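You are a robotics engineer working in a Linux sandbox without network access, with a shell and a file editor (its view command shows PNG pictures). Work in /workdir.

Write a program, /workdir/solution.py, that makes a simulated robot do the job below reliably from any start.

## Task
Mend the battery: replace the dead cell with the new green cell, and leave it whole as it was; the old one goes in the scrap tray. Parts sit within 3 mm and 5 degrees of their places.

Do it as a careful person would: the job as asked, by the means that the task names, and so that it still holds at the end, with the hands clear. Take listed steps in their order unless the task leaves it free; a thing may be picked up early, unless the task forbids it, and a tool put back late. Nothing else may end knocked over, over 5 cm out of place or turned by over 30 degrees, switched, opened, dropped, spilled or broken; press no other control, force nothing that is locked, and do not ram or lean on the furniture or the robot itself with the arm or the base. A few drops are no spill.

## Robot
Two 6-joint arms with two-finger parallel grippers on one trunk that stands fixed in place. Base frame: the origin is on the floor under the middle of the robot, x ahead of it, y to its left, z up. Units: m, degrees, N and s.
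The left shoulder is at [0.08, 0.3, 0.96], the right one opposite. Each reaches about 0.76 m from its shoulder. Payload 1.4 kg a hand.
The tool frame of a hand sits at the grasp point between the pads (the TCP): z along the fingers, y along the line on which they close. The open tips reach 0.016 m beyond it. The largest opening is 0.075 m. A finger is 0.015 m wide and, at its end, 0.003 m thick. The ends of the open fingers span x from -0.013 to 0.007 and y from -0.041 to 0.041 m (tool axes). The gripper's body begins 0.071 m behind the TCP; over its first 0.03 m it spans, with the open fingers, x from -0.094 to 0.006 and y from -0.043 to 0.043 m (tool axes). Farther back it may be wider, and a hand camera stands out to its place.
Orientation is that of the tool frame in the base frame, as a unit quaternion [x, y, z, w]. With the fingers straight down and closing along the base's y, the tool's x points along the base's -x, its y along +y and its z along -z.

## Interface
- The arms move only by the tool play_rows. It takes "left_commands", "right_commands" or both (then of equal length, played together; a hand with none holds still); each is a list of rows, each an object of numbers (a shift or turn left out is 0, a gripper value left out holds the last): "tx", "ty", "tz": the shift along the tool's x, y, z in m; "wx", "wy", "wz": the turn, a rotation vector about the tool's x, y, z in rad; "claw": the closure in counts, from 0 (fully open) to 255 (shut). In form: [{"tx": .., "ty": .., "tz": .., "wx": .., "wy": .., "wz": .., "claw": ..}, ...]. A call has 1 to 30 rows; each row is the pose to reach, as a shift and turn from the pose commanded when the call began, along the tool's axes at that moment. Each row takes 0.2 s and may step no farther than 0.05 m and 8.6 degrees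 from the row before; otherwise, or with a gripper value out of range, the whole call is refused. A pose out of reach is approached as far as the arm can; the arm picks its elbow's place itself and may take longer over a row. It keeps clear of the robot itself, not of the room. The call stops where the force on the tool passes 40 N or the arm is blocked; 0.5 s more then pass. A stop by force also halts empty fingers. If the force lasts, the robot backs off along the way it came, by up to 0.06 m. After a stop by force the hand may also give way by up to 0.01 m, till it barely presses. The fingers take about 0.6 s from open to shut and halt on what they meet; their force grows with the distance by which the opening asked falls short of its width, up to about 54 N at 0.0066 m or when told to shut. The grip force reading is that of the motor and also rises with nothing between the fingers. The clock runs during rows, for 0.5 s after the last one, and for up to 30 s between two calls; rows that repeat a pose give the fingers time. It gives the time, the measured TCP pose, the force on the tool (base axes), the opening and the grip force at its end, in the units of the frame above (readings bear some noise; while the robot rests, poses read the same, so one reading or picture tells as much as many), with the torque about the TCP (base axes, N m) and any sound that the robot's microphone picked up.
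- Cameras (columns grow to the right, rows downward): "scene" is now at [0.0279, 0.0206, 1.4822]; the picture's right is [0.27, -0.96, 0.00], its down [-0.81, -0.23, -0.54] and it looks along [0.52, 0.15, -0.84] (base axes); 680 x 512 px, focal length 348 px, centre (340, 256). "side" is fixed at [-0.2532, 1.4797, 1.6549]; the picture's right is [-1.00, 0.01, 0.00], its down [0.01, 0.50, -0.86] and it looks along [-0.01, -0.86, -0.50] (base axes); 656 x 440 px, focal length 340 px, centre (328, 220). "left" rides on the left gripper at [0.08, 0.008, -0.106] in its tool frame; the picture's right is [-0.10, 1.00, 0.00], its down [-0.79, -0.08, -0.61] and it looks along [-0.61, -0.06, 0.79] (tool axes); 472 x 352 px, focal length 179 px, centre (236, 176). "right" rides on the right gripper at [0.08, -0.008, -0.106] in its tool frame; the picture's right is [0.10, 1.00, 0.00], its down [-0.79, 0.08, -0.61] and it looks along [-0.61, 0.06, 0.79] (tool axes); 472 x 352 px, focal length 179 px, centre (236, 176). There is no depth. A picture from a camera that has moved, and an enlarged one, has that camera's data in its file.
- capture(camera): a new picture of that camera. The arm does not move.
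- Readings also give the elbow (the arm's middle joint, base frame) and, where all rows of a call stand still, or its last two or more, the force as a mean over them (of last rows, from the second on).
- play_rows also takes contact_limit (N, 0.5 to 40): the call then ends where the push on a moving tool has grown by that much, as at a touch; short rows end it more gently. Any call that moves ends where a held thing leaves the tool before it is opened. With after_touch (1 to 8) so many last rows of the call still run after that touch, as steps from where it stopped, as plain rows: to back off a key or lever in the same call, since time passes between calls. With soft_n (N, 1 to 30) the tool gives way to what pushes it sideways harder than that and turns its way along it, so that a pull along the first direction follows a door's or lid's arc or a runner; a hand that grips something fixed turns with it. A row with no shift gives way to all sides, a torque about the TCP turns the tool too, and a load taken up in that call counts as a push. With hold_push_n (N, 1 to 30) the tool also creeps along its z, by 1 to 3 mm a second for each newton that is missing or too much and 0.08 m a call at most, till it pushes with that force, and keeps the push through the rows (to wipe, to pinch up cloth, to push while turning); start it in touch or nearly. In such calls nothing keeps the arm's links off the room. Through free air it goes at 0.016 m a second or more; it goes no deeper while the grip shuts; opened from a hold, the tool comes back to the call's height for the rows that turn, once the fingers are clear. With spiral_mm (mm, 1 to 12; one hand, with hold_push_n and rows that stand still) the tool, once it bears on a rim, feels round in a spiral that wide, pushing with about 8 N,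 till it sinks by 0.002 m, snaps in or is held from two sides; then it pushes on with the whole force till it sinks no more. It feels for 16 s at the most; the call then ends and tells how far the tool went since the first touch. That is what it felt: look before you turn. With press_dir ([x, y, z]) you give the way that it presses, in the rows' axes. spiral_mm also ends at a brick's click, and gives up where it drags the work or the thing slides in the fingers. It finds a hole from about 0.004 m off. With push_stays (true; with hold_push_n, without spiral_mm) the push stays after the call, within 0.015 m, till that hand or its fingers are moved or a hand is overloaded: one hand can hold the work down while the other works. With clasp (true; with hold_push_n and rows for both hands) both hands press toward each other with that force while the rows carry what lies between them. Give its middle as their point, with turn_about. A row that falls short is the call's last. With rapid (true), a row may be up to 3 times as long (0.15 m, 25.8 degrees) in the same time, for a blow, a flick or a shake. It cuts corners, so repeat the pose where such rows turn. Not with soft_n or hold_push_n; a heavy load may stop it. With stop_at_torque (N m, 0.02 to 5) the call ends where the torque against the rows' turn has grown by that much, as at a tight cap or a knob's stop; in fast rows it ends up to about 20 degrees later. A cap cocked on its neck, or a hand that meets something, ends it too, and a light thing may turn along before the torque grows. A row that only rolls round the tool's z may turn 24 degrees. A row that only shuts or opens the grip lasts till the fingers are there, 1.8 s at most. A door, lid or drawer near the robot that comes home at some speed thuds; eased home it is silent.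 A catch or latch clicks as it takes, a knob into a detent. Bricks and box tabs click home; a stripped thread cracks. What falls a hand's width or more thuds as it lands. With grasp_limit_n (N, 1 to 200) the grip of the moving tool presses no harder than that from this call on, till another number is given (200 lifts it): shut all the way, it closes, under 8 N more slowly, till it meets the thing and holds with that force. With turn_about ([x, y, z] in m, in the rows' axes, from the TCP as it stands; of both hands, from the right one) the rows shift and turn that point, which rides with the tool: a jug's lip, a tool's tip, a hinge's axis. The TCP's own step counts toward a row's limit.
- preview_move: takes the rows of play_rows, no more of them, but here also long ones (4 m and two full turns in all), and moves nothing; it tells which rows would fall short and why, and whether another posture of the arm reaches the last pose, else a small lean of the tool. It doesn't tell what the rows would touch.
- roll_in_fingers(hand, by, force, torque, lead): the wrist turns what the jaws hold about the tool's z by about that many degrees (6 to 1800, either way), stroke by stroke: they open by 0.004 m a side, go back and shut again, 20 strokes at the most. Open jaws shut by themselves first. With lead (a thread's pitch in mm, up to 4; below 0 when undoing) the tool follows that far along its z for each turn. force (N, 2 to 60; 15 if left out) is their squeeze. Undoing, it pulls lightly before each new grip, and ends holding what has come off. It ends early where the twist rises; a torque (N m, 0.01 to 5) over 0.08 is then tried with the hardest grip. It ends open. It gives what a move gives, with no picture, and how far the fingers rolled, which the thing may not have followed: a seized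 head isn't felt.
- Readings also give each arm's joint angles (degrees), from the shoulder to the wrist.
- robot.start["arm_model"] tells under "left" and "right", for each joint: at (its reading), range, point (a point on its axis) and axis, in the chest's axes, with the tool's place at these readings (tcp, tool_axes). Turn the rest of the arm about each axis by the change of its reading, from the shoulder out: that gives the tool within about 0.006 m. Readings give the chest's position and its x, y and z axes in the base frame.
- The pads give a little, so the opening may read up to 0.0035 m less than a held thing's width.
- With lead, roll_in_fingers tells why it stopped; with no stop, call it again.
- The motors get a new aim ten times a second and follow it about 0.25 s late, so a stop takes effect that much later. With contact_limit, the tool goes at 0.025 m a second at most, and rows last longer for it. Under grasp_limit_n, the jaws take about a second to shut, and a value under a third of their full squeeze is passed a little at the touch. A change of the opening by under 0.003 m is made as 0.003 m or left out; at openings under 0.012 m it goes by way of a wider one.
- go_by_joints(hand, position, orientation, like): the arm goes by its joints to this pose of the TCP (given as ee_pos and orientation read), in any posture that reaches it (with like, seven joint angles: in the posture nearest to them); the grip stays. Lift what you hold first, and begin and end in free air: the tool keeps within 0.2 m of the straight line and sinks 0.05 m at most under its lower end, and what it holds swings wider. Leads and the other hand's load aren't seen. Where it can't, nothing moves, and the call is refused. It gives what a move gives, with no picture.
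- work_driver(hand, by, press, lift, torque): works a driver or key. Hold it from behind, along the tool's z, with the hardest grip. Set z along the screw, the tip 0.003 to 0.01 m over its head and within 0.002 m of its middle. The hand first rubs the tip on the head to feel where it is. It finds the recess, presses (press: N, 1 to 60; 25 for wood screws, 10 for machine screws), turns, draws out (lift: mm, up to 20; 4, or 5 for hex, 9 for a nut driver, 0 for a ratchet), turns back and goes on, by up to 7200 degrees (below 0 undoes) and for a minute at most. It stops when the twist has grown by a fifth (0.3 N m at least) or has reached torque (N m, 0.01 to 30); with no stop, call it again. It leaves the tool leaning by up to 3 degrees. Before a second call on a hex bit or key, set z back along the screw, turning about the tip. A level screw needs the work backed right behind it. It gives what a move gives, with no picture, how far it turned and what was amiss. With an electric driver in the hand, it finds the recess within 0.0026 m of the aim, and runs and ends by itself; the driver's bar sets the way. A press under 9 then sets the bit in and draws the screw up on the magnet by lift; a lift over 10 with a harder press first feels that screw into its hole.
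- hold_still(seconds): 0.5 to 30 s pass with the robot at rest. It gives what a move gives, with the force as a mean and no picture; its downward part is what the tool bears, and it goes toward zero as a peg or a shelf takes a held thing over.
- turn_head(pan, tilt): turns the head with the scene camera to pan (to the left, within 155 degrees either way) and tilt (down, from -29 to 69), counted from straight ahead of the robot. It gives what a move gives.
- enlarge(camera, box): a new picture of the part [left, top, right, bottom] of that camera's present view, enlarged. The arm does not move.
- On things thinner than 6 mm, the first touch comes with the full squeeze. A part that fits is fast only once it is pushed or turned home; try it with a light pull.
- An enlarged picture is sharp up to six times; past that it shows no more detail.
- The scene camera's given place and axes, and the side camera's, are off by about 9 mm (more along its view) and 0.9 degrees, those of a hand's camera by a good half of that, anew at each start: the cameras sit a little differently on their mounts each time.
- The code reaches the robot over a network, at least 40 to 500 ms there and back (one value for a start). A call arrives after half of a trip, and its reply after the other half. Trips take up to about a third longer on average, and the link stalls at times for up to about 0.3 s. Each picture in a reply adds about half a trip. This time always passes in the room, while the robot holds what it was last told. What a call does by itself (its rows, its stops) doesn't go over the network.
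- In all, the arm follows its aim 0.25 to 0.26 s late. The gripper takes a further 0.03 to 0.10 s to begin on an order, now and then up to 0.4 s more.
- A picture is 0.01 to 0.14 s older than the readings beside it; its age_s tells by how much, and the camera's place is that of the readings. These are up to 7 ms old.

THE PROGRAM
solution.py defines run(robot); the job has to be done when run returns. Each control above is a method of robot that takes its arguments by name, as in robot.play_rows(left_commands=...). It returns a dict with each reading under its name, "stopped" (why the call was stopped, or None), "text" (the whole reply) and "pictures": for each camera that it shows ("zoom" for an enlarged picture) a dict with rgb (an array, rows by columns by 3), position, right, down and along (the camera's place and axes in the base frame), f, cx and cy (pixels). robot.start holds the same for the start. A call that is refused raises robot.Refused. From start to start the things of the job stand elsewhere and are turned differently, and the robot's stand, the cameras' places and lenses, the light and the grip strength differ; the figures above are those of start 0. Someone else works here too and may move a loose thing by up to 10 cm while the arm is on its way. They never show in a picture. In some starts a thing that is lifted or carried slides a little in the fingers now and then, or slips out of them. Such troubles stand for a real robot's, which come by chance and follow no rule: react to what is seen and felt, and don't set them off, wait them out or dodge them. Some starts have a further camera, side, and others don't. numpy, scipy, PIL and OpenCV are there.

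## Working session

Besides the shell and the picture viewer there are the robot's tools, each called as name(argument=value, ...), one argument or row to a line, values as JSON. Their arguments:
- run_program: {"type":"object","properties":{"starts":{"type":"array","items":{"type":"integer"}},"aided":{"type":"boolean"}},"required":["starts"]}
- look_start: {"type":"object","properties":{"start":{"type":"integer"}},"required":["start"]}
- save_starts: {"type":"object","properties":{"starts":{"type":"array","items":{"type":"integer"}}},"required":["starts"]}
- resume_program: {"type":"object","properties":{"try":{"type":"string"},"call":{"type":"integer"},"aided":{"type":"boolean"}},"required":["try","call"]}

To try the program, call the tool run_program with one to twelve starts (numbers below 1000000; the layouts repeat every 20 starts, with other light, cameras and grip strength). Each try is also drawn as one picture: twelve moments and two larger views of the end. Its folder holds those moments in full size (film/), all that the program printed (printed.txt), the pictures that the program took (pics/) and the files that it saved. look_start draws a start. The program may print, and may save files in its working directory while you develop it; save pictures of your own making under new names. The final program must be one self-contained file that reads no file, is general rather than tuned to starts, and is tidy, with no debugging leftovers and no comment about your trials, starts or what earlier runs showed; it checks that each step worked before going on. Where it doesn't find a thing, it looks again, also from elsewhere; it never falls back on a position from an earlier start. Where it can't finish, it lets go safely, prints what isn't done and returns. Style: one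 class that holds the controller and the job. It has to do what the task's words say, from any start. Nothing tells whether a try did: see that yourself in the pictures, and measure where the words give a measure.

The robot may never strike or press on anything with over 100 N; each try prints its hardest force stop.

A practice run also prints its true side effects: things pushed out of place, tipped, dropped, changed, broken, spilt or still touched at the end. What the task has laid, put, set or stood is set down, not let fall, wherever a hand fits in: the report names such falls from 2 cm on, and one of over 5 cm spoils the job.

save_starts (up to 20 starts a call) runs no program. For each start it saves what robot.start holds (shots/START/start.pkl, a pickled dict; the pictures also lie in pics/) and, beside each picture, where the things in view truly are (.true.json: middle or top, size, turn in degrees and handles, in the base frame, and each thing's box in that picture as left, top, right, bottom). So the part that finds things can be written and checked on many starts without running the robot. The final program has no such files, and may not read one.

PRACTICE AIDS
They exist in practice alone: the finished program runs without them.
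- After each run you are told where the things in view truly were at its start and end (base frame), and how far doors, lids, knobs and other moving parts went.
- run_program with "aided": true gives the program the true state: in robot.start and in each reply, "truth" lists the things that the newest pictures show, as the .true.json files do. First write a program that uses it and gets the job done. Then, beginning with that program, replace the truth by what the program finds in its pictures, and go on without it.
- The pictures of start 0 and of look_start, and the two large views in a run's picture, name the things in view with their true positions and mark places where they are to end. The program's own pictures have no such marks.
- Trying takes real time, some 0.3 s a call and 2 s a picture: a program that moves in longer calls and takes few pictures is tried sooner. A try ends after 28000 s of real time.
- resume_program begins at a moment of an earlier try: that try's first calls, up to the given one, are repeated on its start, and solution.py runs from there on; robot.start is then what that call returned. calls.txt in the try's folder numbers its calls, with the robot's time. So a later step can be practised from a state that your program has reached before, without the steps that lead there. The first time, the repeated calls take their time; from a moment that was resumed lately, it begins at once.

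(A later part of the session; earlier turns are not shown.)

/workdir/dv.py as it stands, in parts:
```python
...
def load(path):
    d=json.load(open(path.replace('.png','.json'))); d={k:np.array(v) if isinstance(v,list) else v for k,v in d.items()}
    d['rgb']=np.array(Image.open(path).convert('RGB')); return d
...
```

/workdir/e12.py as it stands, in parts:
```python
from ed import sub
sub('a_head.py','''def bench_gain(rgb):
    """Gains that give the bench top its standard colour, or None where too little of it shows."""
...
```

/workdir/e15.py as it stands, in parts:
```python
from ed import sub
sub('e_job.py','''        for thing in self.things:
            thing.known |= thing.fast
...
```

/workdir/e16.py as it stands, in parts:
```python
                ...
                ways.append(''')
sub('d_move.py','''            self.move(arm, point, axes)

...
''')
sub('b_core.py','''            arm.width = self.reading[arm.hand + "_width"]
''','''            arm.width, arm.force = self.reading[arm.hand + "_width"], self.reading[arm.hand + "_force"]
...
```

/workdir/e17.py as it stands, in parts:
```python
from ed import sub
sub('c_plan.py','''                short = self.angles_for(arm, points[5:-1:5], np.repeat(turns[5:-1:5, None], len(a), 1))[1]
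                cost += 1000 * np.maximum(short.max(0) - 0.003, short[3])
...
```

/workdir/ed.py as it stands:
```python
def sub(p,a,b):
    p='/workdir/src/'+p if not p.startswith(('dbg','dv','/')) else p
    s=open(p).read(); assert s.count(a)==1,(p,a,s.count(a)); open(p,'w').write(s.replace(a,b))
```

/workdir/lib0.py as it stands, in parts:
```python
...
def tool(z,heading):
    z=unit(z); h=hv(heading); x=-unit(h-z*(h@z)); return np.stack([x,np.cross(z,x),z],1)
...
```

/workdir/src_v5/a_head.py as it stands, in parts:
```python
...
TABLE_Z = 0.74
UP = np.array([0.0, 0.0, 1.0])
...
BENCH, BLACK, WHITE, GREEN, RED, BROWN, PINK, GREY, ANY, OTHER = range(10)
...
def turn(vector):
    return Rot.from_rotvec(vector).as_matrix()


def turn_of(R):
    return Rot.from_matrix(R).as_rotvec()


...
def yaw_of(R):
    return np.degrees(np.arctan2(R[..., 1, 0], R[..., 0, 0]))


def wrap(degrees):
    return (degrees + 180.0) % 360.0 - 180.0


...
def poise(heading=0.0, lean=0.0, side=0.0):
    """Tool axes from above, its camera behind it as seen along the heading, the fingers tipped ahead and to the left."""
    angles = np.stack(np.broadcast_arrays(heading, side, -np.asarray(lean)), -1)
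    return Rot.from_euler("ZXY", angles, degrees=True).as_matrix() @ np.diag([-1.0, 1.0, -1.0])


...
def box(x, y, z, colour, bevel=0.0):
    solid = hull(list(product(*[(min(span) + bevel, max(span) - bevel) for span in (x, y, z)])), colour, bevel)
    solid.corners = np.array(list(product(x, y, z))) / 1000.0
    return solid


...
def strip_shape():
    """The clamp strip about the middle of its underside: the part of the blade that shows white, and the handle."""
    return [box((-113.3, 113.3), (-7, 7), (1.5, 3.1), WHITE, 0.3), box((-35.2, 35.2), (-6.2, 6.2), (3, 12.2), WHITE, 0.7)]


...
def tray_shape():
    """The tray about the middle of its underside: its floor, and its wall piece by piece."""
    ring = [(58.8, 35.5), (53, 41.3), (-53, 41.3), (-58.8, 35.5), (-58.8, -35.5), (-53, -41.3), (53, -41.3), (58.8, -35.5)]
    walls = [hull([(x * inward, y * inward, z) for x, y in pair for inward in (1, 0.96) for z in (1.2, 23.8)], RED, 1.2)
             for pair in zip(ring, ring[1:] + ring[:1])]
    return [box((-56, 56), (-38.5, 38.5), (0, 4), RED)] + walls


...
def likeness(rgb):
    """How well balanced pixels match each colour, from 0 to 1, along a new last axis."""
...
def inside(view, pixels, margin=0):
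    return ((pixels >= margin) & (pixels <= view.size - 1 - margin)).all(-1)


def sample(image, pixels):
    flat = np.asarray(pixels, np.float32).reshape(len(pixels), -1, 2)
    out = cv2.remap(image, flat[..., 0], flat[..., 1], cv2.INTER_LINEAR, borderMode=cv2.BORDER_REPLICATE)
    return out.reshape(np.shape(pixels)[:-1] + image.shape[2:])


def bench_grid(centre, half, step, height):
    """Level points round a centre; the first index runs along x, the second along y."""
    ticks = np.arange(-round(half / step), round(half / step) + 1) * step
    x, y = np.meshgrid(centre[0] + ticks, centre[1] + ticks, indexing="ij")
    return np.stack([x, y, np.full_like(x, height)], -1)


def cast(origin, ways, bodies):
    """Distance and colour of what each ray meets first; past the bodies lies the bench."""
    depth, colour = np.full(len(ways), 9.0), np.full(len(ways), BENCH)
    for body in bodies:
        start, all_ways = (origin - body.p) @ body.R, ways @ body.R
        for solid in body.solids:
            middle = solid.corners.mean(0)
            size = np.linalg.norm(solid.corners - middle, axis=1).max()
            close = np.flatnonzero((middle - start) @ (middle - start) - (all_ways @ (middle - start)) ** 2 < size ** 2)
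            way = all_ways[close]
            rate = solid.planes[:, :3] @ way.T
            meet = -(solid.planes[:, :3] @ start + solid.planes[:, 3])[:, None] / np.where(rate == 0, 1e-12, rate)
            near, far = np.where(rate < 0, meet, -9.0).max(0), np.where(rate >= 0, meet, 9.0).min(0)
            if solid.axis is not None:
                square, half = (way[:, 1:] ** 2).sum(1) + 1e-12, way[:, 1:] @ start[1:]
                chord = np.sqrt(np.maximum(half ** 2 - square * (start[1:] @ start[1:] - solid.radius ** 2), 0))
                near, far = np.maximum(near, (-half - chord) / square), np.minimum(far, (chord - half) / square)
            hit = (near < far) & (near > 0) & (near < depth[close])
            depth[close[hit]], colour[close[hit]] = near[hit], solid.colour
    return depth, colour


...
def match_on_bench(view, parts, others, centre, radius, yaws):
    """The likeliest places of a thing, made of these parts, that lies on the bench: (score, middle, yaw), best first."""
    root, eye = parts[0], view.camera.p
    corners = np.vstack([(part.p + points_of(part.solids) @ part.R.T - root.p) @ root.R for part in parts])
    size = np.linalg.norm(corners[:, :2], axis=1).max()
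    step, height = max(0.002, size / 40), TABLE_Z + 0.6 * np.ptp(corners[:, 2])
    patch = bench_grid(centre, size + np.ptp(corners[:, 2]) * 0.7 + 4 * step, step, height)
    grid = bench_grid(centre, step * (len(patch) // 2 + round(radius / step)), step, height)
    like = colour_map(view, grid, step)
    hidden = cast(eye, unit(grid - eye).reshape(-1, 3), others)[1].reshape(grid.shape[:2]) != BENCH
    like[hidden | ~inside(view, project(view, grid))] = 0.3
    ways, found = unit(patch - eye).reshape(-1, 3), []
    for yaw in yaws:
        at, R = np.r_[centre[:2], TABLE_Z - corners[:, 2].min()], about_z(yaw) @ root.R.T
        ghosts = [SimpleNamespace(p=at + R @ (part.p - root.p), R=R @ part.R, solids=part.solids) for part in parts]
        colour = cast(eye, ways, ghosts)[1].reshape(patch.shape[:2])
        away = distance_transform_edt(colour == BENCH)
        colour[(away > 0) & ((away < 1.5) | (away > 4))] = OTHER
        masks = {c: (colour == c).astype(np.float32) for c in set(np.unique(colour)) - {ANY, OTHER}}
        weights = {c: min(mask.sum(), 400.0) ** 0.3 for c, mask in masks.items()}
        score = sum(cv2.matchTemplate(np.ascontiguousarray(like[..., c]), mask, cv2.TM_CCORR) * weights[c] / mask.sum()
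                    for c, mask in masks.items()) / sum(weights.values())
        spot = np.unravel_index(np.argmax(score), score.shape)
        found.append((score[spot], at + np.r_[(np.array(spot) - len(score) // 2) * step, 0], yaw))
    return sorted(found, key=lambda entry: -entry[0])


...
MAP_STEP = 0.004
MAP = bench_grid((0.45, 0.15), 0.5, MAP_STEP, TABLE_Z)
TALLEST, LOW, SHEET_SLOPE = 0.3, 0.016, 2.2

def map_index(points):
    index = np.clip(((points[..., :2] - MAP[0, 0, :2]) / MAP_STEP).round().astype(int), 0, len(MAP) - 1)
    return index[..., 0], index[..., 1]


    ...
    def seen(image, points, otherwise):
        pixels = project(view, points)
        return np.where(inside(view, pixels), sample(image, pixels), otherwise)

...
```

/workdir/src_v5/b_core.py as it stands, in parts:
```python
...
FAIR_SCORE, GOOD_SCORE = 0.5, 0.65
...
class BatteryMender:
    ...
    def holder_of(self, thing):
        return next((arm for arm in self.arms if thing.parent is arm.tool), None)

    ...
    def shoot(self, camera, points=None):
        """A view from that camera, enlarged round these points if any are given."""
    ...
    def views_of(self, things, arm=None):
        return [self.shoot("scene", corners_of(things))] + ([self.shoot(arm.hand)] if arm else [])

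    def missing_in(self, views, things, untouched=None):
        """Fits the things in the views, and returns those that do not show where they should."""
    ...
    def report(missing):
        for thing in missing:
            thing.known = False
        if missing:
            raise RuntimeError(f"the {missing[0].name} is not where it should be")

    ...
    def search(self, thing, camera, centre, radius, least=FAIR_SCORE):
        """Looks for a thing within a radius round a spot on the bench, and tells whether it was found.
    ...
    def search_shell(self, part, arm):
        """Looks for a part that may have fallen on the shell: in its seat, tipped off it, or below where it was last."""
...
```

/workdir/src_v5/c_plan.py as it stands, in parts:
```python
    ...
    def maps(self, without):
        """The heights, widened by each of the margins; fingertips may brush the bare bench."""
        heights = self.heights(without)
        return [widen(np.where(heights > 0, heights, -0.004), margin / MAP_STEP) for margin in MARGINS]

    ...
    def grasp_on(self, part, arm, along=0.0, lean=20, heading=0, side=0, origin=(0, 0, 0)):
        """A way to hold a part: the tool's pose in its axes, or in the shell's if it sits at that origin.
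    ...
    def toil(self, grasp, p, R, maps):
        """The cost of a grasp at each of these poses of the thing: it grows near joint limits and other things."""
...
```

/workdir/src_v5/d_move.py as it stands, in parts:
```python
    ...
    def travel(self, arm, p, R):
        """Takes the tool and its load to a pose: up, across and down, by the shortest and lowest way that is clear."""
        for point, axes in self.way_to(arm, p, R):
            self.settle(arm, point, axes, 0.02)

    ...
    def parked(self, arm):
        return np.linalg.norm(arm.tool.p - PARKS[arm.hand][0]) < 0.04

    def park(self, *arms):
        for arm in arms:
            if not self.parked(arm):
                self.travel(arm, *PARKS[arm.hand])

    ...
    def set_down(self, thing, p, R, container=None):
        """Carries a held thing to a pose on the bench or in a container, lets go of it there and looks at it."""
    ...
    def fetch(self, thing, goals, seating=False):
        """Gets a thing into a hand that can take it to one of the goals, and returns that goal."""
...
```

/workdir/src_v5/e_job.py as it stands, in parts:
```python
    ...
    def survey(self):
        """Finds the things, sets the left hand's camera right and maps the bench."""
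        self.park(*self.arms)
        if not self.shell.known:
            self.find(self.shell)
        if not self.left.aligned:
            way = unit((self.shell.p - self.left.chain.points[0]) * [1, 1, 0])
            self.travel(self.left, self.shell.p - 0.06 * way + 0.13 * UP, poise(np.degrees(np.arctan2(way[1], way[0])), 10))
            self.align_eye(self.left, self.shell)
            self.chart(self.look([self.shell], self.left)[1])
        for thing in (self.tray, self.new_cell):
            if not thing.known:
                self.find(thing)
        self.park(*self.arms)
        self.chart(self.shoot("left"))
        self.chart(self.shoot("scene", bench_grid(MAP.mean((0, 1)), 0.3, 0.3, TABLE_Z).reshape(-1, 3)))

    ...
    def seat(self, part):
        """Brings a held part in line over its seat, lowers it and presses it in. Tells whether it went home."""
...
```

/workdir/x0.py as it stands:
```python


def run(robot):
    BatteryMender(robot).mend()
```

```bash
cd /workdir; cat ed.py; cat > /tmp/tidy.py <<'E'
import sys; sys.path.insert(0,'/workdir')
from ed import sub
A,B,C,D,E='a_head.py','b_core.py','c_plan.py','d_move.py','e_job.py'
sub(A,'"""Tool axes from above, its camera behind it as seen along the heading, the fingers tipped ahead and to the left."""',
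      '"""Tool axes from above: the camera behind as seen along the heading, the fingers tipped ahead and to the left."""')
sub(A,'''    return [box((-113.3, 113.3), (-7, 7), (1.5, 3.1), WHITE, 0.3), box((-35.2, 35.2), (-6.2, 6.2), (3, 12.2), WHITE, 0.7)]''',
'''    return [box((-113.3, 113.3), (-7, 7), (1.5, 3.1), WHITE, 0.3),
            box((-35.2, 35.2), (-6.2, 6.2), (3, 12.2), WHITE, 0.7)]''')
sub(A,'''    ring = [(58.8, 35.5), (53, 41.3), (-53, 41.3), (-58.8, 35.5), (-58.8, -35.5), (-53, -41.3), (53, -41.3), (58.8, -35.5)]
''','''    ring = [(58.8, 35.5), (53, 41.3), (-53, 41.3), (-58.8, 35.5)]
    ring += [(-x, -y) for x, y in ring]
''')
sub(A,'''        ghosts = [SimpleNamespace(p=at + R @ (part.p - root.p), R=R @ part.R, solids=part.solids) for part in parts]''',
'''        ghosts = [SimpleNamespace(p=at + R @ (part.p - root.p), R=R @ part.R, solids=part.solids) for part in parts]''')
E
python3 /tmp/tidy.py; awk 'length>120{print FILENAME":"FNR": "$0}' src/*.py
```

```text
def sub(p,a,b):
    p='/workdir/src/'+p if not p.startswith(('dbg','dv','/')) else p
    s=open(p).read(); assert s.count(a)==1,(p,a,s.count(a)); open(p,'w').write(s.replace(a,b))
src/a_head.py:359:     """The likeliest places of a thing, made of these parts, that lies on the bench: (score, middle, yaw), best first."""
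src/a_head.py:441:         free |= (seen(sheet, MAP + level * UP, 0) > 0.5) & (seen(tops, MAP - away * level / SHEET_SLOPE, TALLEST) < 0.001)
src/a_head.py:491:         seed[..., 0] = chain.at[0] + chain.axes[0, 2] * (np.arctan2(way[..., 1], way[..., 0]) - np.arctan2(known[1], known[0]))
src/a_head.py:500:             change = np.linalg.solve(slope @ np.swapaxes(slope, -1, -2) + 2e-5 * np.eye(6), slope @ error[..., None])[..., 0]
src/b_core.py:107:         return np.array(picture["position"]), turn(turn_of(np.stack([picture[k] for k in ("right", "down", "along")], 1)))
src/b_core.py:258:                     weight = edge.good / noise ** 2 / (1 + (error / np.maximum(softness * edge.reach, 0.6 * noise)) ** 2) ** 2
src/b_core.py:324:         self.report([thing for thing in self.missing_in(self.views_of(things, arm), things) if not self.holder_of(thing)])
src/b_core.py:350:         view = self.shoot(camera, bench_grid(centre, radius, radius, TABLE_Z).reshape(-1, 3) if camera == "scene" else None)
src/b_core.py:396:         """Looks for a part that may have fallen on the shell: in its seat, tipped off it, or below where it was last."""
src/b_core.py:407:         """Searches for a thing: round its last place, then all over the bench with the arms away, then from elsewhere."""
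src/b_core.py:410:                 self.search(thing, camera, thing.p, 0.13, GOOD_SCORE) for camera in ["scene"] + [arm.hand for arm in near])):
src/b_core.py:417:             if self.search(thing, "left", p - 0.06 * R[:, 0], 0.2) or self.search(thing, "scene", MAP.mean((0, 1)), 0.45):
src/b_core.py:430:                 shares += list(likeness(sample(view.rgb, pixels))[inside(view, pixels) & np.isin(met, (GREEN, RED, BROWN)), colour])
src/c_plan.py:38:         spine, swing = np.linspace(low[0] + 0.6 * high[1], high[0] - 0.6 * high[1], 15), wrap(yaw_of(R) - yaw_of(thing.R))
src/c_plan.py:88:             ways += [way for way in product((0, -thing.span, thing.span), leans, (0, 180), (0, -13, 13)) if way[0] or way[3]]
src/c_plan.py:113:         duties += [self.grasp_on(part, self.left, *part.pull, origin=part.seat[0]) for part in (self.cover, self.strip) if part.fast]
src/c_plan.py:114:         duties += [self.grasp_on(part, self.left, origin=part.seat[0]) for part in (self.cover, self.cells[0], self.cells[-1])]
src/c_plan.py:144:         return np.array([grasp.cost + self.failed.count(grasp.name) + self.toil(grasp, thing.p[None], thing.R[None], maps)[0]
src/c_plan.py:155:             grasps = [SimpleNamespace(**{**vars(arm.grasp), "at": -thing.at @ thing.axes, "axes": thing.axes.T})] + grasps
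src/c_plan.py:165:                          else goals.cost + self.toil(hold, goals.p, goals.R, there) for hold, cost in zip(holds, first)])
src/c_plan.py:212:             cost += 20 * np.maximum(clearance - room, 0).sum(0) + 0.3 * bool(load and not self.bench[map_index(middle[0])])
src/c_plan.py:214:                 cost += 2 * np.linalg.norm(np.diff(points[:, 0], axis=0), axis=1) @ (maps[1][map_index(points[1:, 0])] > 0)
src/c_plan.py:220:         poses = [(a[i], arm.tool.R, a[i] - start), (middle, axes[turned], np.r_[middle - (a[i] + b[i]) / 2, turned - 20]),
src/d_move.py:11:         """Plays rows, and checks that they ran through, or to the touch they feel for, and that the load is still held."""
src/e_job.py:11:             self.travel(self.left, self.shell.p - 0.06 * way + 0.13 * UP, poise(np.degrees(np.arctan2(way[1], way[0])), 10))
src/e_job.py:158:             self.set_down(shell, *self.fetch(shell, SimpleNamespace(p=spots.p[near], R=spots.R[near], cost=spots.cost[near])))
```

```bash
cd /workdir; cat > /tmp/tidy.py <<'EOF'
import sys; sys.path.insert(0,'/workdir')
from ed import sub
A,B,C,D,E='a_head.py','b_core.py','c_plan.py','d_move.py','e_job.py'
sub(A,'"""The likeliest places of a thing, made of these parts, that lies on the bench: (score, middle, yaw), best first."""',
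      '"""The likeliest places on the bench of a thing made of these parts: (score, middle, yaw), best first."""')
sub(A,'''        free |= (seen(sheet, MAP + level * UP, 0) > 0.5) & (seen(tops, MAP - away * level / SHEET_SLOPE, TALLEST) < 0.001)
''','''        before_foot = seen(tops, MAP - away * level / SHEET_SLOPE, TALLEST) < 0.001
        free |= (seen(sheet, MAP + level * UP, 0) > 0.5) & before_foot
''')
sub(A,'''        seed[..., 0] = chain.at[0] + chain.axes[0, 2] * (np.arctan2(way[..., 1], way[..., 0]) - np.arctan2(known[1], known[0]))
''','''        swing = np.arctan2(way[..., 1], way[..., 0]) - np.arctan2(known[1], known[0])
        seed[..., 0] = chain.at[0] + chain.axes[0, 2] * swing
''')
sub(A,'''            change = np.linalg.solve(slope @ np.swapaxes(slope, -1, -2) + 2e-5 * np.eye(6), slope @ error[..., None])[..., 0]
''','''            damped = slope @ np.swapaxes(slope, -1, -2) + 2e-5 * np.eye(6)
            change = np.linalg.solve(damped, slope @ error[..., None])[..., 0]
''')
sub(A,'''MAP = bench_grid((0.45, 0.15), 0.5, MAP_STEP, TABLE_Z)
''','''MAP_MIDDLE = np.array([0.45, 0.15, TABLE_Z])
MAP = bench_grid(MAP_MIDDLE, 0.5, MAP_STEP, TABLE_Z)
''')
sub(B,'''        return np.array(picture["position"]), turn(turn_of(np.stack([picture[k] for k in ("right", "down", "along")], 1)))
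''','''        axes = np.stack([picture[key] for key in ("right", "down", "along")], 1)
        return np.array(picture["position"]), turn(turn_of(axes))
''')
sub(B,'''                    weight = edge.good / noise ** 2 / (1 + (error / np.maximum(softness * edge.reach, 0.6 * noise)) ** 2) ** 2
''','''                    tolerance = np.maximum(softness * edge.reach, 0.6 * noise)
                    weight = edge.good / noise ** 2 / (1 + (error / tolerance) ** 2) ** 2
''')
sub(B,'''        self.report([thing for thing in self.missing_in(self.views_of(things, arm), things) if not self.holder_of(thing)])
''','''        missing = self.missing_in(self.views_of(things, arm), things)
        self.report([thing for thing in missing if not self.holder_of(thing)])
''')
sub(B,'''        view = self.shoot(camera, bench_grid(centre, radius, radius, TABLE_Z).reshape(-1, 3) if camera == "scene" else None)
''','''        view = self.shoot(camera, square_round(centre, radius) if camera == "scene" else None)
''')
sub(A,'''def cast(origin, ways, bodies):''','''def square_round(centre, half):
    return bench_grid(centre, half, half, TABLE_Z).reshape(-1, 3)


def cast(origin, ways, bodies):''')
sub(E,'''self.shoot("scene", bench_grid(MAP.mean((0, 1)), 0.3, 0.3, TABLE_Z).reshape(-1, 3))''','''self.shoot("scene", square_round(MAP_MIDDLE, 0.3))''')
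sub(B,'"""Looks for a part that may have fallen on the shell: in its seat, tipped off it, or below where it was last."""',
      '"""Looks for a part that may have fallen on the shell: in its seat, tipped off it, or below where it was."""')
sub(B,'''        """Searches for a thing: round its last place, then all over the bench with the arms away, then from elsewhere."""
        near = [arm for arm in self.arms if arm.aligned and not self.parked(arm)]
        if thing.seen and (self.search_shell(thing, near[0] if near else None) or any(
                self.search(thing, camera, thing.p, 0.13, GOOD_SCORE) for camera in ["scene"] + [arm.hand for arm in near])):
            return
        self.park(*self.arms)
        if self.search(thing, "scene", MAP.mean((0, 1)), 0.33):
            return
''','''        """Searches for a thing: round its last place, all over the bench with the arms away, then from elsewhere."""
        near = [arm for arm in self.arms if arm.aligned and not self.parked(arm)]
        cameras = ["scene"] + [arm.hand for arm in near]
        if thing.seen and (self.search_shell(thing, near[0] if near else None)
                           or any(self.search(thing, camera, thing.p, 0.13, GOOD_SCORE) for camera in cameras)):
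            return
        self.park(*self.arms)
        if self.search(thing, "scene", MAP_MIDDLE, 0.33):
            return
''')
sub(B,'''self.search(thing, "scene", MAP.mean((0, 1)), 0.45)''','''self.search(thing, "scene", MAP_MIDDLE, 0.45)''')
sub(B,'''                shares += list(likeness(sample(view.rgb, pixels))[inside(view, pixels) & np.isin(met, (GREEN, RED, BROWN)), colour])
''','''                showing = inside(view, pixels) & np.isin(met, (GREEN, RED, BROWN))
                shares += list(likeness(sample(view.rgb, pixels))[showing, colour])
''')
sub(C,'''        spine, swing = np.linspace(low[0] + 0.6 * high[1], high[0] - 0.6 * high[1], 15), wrap(yaw_of(R) - yaw_of(thing.R))
''','''        spine = np.linspace(low[0] + 0.6 * high[1], high[0] - 0.6 * high[1], 15)
        swing = wrap(yaw_of(R) - yaw_of(thing.R))
''')
sub(C,'''            ways += [way for way in product((0, -thing.span, thing.span), leans, (0, 180), (0, -13, 13)) if way[0] or way[3]]
''','''            ways += [(along, lean, heading, side) for along, lean, heading, side
                     in product((0, -thing.span, thing.span), leans, (0, 180), (0, -13, 13)) if along or side]
''')
sub(C,'''        duties += [self.grasp_on(part, self.left, *part.pull, origin=part.seat[0]) for part in (self.cover, self.strip) if part.fast]
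        duties += [self.grasp_on(part, self.left, origin=part.seat[0]) for part in (self.cover, self.cells[0], self.cells[-1])]
''','''        duties += [self.grasp_on(part, self.left, *part.pull, origin=part.seat[0])
                   for part in (self.cover, self.strip) if part.fast]
        duties += [self.grasp_on(part, self.left, origin=part.seat[0])
                   for part in (self.cover, self.cells[0], self.cells[-1])]
''')
sub(C,'''        return np.array([grasp.cost + self.failed.count(grasp.name) + self.toil(grasp, thing.p[None], thing.R[None], maps)[0]
                         for grasp in grasps])
''','''        return np.array([grasp.cost + self.failed.count(grasp.name)
                         + self.toil(grasp, thing.p[None], thing.R[None], maps)[0] for grasp in grasps])
''')
sub(C,'''            grasps = [SimpleNamespace(**{**vars(arm.grasp), "at": -thing.at @ thing.axes, "axes": thing.axes.T})] + grasps
''','''            grasps.insert(0, SimpleNamespace(**{**vars(arm.grasp), "at": -thing.at @ thing.axes, "axes": thing.axes.T}))
''')
sub(C,'''                         else goals.cost + self.toil(hold, goals.p, goals.R, there) for hold, cost in zip(holds, first)])
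''','''                         else goals.cost + self.toil(hold, goals.p, goals.R, there)
                         for hold, cost in zip(holds, first)])
''')
sub(C,'''            cost += 20 * np.maximum(clearance - room, 0).sum(0) + 0.3 * bool(load and not self.bench[map_index(middle[0])])
            if load and load.rest:
                cost += 2 * np.linalg.norm(np.diff(points[:, 0], axis=0), axis=1) @ (maps[1][map_index(points[1:, 0])] > 0)
''','''            cost += 20 * np.maximum(clearance - room, 0).sum(0)
            if load and not self.bench[map_index(middle[0])]:
                cost += 0.3
            if load and load.rest:
                over_things = maps[1][map_index(points[1:, 0])] > 0
                cost += 2 * np.linalg.norm(np.diff(points[:, 0], axis=0), axis=1) @ over_things
''')
sub(C,'''        poses = [(a[i], arm.tool.R, a[i] - start), (middle, axes[turned], np.r_[middle - (a[i] + b[i]) / 2, turned - 20]),
''','''        poses = [(a[i], arm.tool.R, a[i] - start),
                 (middle, axes[turned], np.r_[middle - (a[i] + b[i]) / 2, turned - 20]),
''')
sub(D,'"""Plays rows, and checks that they ran through, or to the touch they feel for, and that the load is still held."""',
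      '"""Plays rows, and checks that they ran through (or to the touch they feel for) and the load is still held."""')
sub(E,'''            self.travel(self.left, self.shell.p - 0.06 * way + 0.13 * UP, poise(np.degrees(np.arctan2(way[1], way[0])), 10))
''','''            heading = np.degrees(np.arctan2(way[1], way[0]))
            self.travel(self.left, self.shell.p - 0.06 * way + 0.13 * UP, poise(heading, 10))
''')
sub(E,'''            self.set_down(shell, *self.fetch(shell, SimpleNamespace(p=spots.p[near], R=spots.R[near], cost=spots.cost[near])))
''','''            goals = SimpleNamespace(p=spots.p[near], R=spots.R[near], cost=spots.cost[near])
            self.set_down(shell, *self.fetch(shell, goals))
''')
EOF
python3 /tmp/tidy.py; awk 'length>120{print FILENAME":"FNR": "$0}' src/*.py; grep -n "MAP.mean" src/*.py; grep -n "except" src/*.py; cat simall.sh; sed -n 1,60p sim.py
```

```text
src/e_job.py:201:            except (RuntimeError, self.robot.Refused) as trouble:
src/e_job.py:223:            except (RuntimeError, self.robot.Refused) as trouble:
export OMP_NUM_THREADS=1 OPENBLAS_NUM_THREADS=1
(python3 sim.py "$1" "$2" 0 1 2 3 4 5 6 7 8 9 > a.txt 2>&1 &  python3 sim.py "$1" "$2" 10 11 12 13 14 15 16 17 18 19 > b.txt 2>&1; wait); cat a.txt b.txt > sim.txt
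"""kinematic dry run of the whole job on a surveyed state, with random moves of things"""
from dv import *
import io,contextlib
class R_: Refused=KeyError
class Sim(BatteryMender):
    def setup(s,seed,upset):
        s.robot=R_; s.rng=np.random.default_rng(seed); s.upset=upset; s.log=[]; s.clash=[]; s.true={}; s.ctx=''; s.lifts=0; s.ex=[]; s.nlook={}
        for part,H in ((s.cover,COVER),(s.strip,STRIP),(s.new_cell,CELL),*[(c,CELL) for c in s.cells]): vars(part).update(H)
        for a in s.arms: a.tool.solids=hand_shape()
    def play(s,arm,rows,**o):
        row=rows[-1]; rep={}
        if 'claw' in row:
            w=0.075*(1-row['claw']/255)
            rep[arm.hand+'_width']=arm.grasp.breadth if row['claw']==255 and arm.grasp else w
        elif 'tx' in row:
            T=np.array([[r[k] for k in('tx','ty','tz','wx','wy','wz')] for r in rows])
            P=arm.p+T[:,:3]@arm.R.T; RR=arm.R@turn(T[:,3:]); ang,short=inverse(arm.chain,P,RR)
            at,ax,pts,axs=forward(arm.chain,ang)
            if short.max()>0.006: s.clash.append(f'SHORT {arm.hand} {s.ctx} {mm(P[short.argmax()]).round()} {short.max()*1000:.0f}')
            if s.ctx=='travel':
                tp,tR=forward(arm.chain,ang+arm.joints.errors)[:2]; tp=tp+arm.base.p+tR@arm.tool.at; tR=tR@arm.tool.axes
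                load=s.load_of(arm); cloud=hand_cloud(arm.width)
                for part in s.parts_of(load) if load else []: cloud=np.vstack([cloud,(part.p+cloud_of(part.solids,0.015)@part.R.T-arm.tool.p)@arm.tool.R])
                W=tp[:,None]+cloud@np.swapaxes(tR,1,2)
                _,_,pts,axs=forward(arm.chain,ang+arm.joints.errors); up=np.cross(axs[:,4],axs[:,3])
                mot=np.stack([pts[:,4]+arm.base.p+a*axs[:,4]+b*axs[:,3]+c*up for a in(0,0.045) for b in(-.033,.033) for c in(-.033,.033)],1)
                H=s.maps([])[0]
                for name,X in(('hand',W),('motor',mot)):
                    room=X[...,2]-TABLE_Z-H[map_index(X)]
                    if room.min()<-0.002:
                        i=np.unravel_index(room.argmin(),room.shape); s.clash.append(f'{arm.hand[0]}:{load.name if load else ""}:{name}@{mm(X[i]).round()} {room.min()*1000:.0f} n{(room<0).sum()}')
            J=np.zeros(7 if len(arm.chain.used)==7 else 6); J[arm.chain.used]=np.degrees(ang[-1])
            rep={arm.hand+'_ee_pos':at[-1],arm.hand+'_orientation':Rot.from_matrix(ax[-1]).as_quat(),arm.hand+'_joint angles':J}
        s.note({**rep,'stopped':None}); s.sounds='pop snap' if 'claw' not in row else ''
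    def way_to(s,*a):
        t0=time.process_time(); w=super().way_to(*a); s.tw=getattr(s,'tw',0)+time.process_time()-t0; return w
    def travel(s,*a):
        s.ctx='travel'
        try: super().travel(*a)
        finally: s.ctx=''
    def free_move(s,t,least,most,turnby):
        H=s.heights([t]); ok=s.bench&(H==0); c=cloud_of(t.solids,0.006)
        if s.upset.endswith('U'): ok|=s.bench&(np.abs(H-0.134)<0.002)
        for _ in range(200):
            d=s.rng.uniform(least,most); a=s.rng.uniform(0,6.28); p=t.p+d*np.array([np.cos(a),np.sin(a),0]); yaw=yaw_of(t.R)+s.rng.uniform(-turnby,turnby)*(4 if t.rest else 0.2)
            if ok[map_index(p+c@about_z(yaw).T)].all(): return p,yaw
    def look(s,things,arm=None,untouched=None):
        t=things[0]
        if s.ctx=='clasp' and t.parent is None and t.name.split()[-1] in s.upset:
            s.nlook[t.name]=s.nlook.get(t.name,0)+1
            if s.nlook[t.name]==2:
                r=s.free_move(t,0.04,0.1,40)
                if r: s.true[t.name]=r; s.log.append(f'MOVED {t.name} {mm(r[0])[:2].round()} {r[1]:.0f}'); s.report([t])
    def clasp(s,t,g):
        s.ctx='clasp'; tr=s.travel
        def keep(*a): tr(*a); s.ctx='clasp'
        s.travel=keep
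        try: super().clasp(t,g)
        finally: del s.travel; s.ctx=''
    def find(s,t): s.lay(t,*s.true.pop(t.name)); t.known=True
```

```bash
cd /workdir; sed -i 's/except (RuntimeError, self.robot.Refused) as trouble/except (RuntimeError, ValueError, self.robot.Refused) as trouble/' src/e_job.py; cp sim.txt sim_old.txt; time bash simall.sh - '[0]'; cut -c1-200 sim.txt | head -60
```

```text
0 0 OK 22s way 2s battery:l>0.48,0.25,-84 cover:l~>0.57,0.26,-75 clamp:l~>0.40,0.32,-75 dead:l>0.65,0.06,-44 battery:l>0.48,0.25,-24   
1 0 OK 23s way 1s cover:l~>0.38,0.35,-90 clamp:l~>0.57,0.19,-75 dead:l>0.59,-0.01,-34   
2 0 OK 20s way 1s battery:l>0.49,0.19,-76 cover:l~>0.37,0.32,-90 clamp:l~>0.56,0.16,-75 dead:l>0.41,0.04,44 battery:l>0.47,0.20,-16   
3 0 OK 23s way 1s cover:l~>0.43,0.27,-60 clamp:l~>0.57,0.19,-60 dead:r>0.59,-0.12,165   
4 0 OK 20s way 2s new:l>0.56,0.16,0 battery:l>0.45,0.29,-86 cover:l~>0.56,0.34,-75 clamp:l~>0.48,0.51,0 dead:l>0.51,0.03,-72 battery:l>0.50,0.29,-26 CLASH ['l::hand@[218. 456. 954.] -11 n4'] 
5 0 OK 13s way 1s battery:l>0.51,0.08,-72 cover:l~>0.54,0.24,-45 battery:l>0.51,0.09,-72 clamp:l~>0.38,0.29,45 dead:l>0.66,0.06,-15 battery:l>0.49,0.23,-52   
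6 0 OK 28s way 1s battery:l>0.42,0.25,-71 cover:l~>0.53,0.26,-75 clamp:l~>0.35,0.23,-75 dead:l>0.56,-0.07,-30 battery:l>0.44,0.27,-21   
7 0 OK 25s way 1s battery:l>0.41,0.20,-86 cover:l~>0.56,0.15,-60 clamp:l~>0.37,0.45,-45 dead:l>0.60,-0.11,-30 battery:l>0.52,0.19,-56   
8 0 OK 17s way 1s battery:l>0.55,0.21,-99 cover:l~>0.56,0.43,-30 clamp:l~>0.46,0.32,-75 dead:l>0.64,0.07,-49 battery:l>0.57,0.31,-39   
9 0 OK 18s way 2s battery:l>0.42,0.30,-78 cover:l~>0.51,0.31,-75 clamp:l~>0.35,0.13,-45 dead:l>0.63,0.10,-11 battery:l>0.45,0.27,-58 CLASH ['l::hand@[209. 453. 954.] -11 n4'] 
10 0 OK 20s way 2s battery:l>0.54,0.23,-95 cover:l~>0.45,0.37,-90 clamp:l~>0.53,0.50,-75 dead:l>0.64,0.03,-18 battery:l>0.51,0.27,-35   
11 0 OK 13s way 2s new:l>0.33,0.39,-30 battery:l>0.44,0.26,-83 cover:l~>0.59,0.29,-45 clamp:l~>0.57,0.23,-45 dead:l>0.56,0.10,16 battery:l>0.58,0.27,-53   
12 0 OK 15s way 1s battery:l>0.41,0.24,-69 cover:l~>0.56,0.13,-60 clamp:l~>0.30,0.11,-45 dead:l>0.59,-0.11,-45 battery:l>0.45,0.18,-29   
13 0 OK 17s way 1s battery:l>0.54,0.14,-81 cover:l~>0.40,0.32,-75 clamp:l~>0.32,0.31,-75 dead:l>0.43,0.05,35 battery:l>0.53,0.17,-31   
14 0 OK 24s way 1s new:l>0.43,0.45,-120 battery:l>0.37,0.31,-73 cover:l~>0.46,0.59,-60 clamp:l~>0.48,0.32,-90 dead:l>0.55,0.16,47 battery:l>0.39,0.33,-33   
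15 0 OK 20s way 1s battery:l>0.51,0.15,-80 cover:l~>0.49,0.45,-75 clamp:l~>0.40,0.32,-75 dead:l>0.62,-0.06,-29 battery:l>0.49,0.27,-60   
16 0 OK 31s way 2s new:l>0.33,0.19,0 battery:l>0.44,0.15,-74 cover:l~>0.54,0.15,-75 clamp:l~>0.56,0.39,-75 dead:l>0.58,-0.10,-47 battery:l>0.46,0.19,-64   
17 0 OK 12s way 2s battery:l>0.55,0.21,-96 cover:l~>0.46,0.27,-105 clamp:l~>0.33,0.42,45 dead:l>0.64,-0.00,-15 battery:l>0.57,0.27,-76   
18 0 OK 24s way 1s battery:l>0.48,0.19,-75 cover:l~>0.57,0.21,-75 clamp:l~>0.46,0.47,-75 dead:l>0.61,-0.07,-45 battery:l>0.50,0.23,-55   
19 0 OK 16s way 2s battery:l>0.48,0.23,-79 cover:l~>0.57,0.23,-75 clamp:l~>0.45,0.45,-45 dead:l>0.65,0.00,-16 battery:l>0.45,0.27,-39   
real	3m31.050s
user	6m38.452s
sys	0m3.518s
```

```bash
cd /workdir; diff <(sed -E 's/ [0-9]+s way [0-9]+s//' sim_old.txt) <(sed -E 's/ [0-9]+s way [0-9]+s//' sim.txt) && echo identical; cp -r src src_v6; cat src/*.py x0.py > solution.py; python3 -c "import ast;ast.parse(open('solution.py').read())"; grep -nE "open\(|pickle|Dbg|import os|truth" solution.py; wc -l solution.py; md5sum solution.py
```

```text
identical
1613 solution.py
44391f461e977ed19baaea69a5878cb3  solution.py
```

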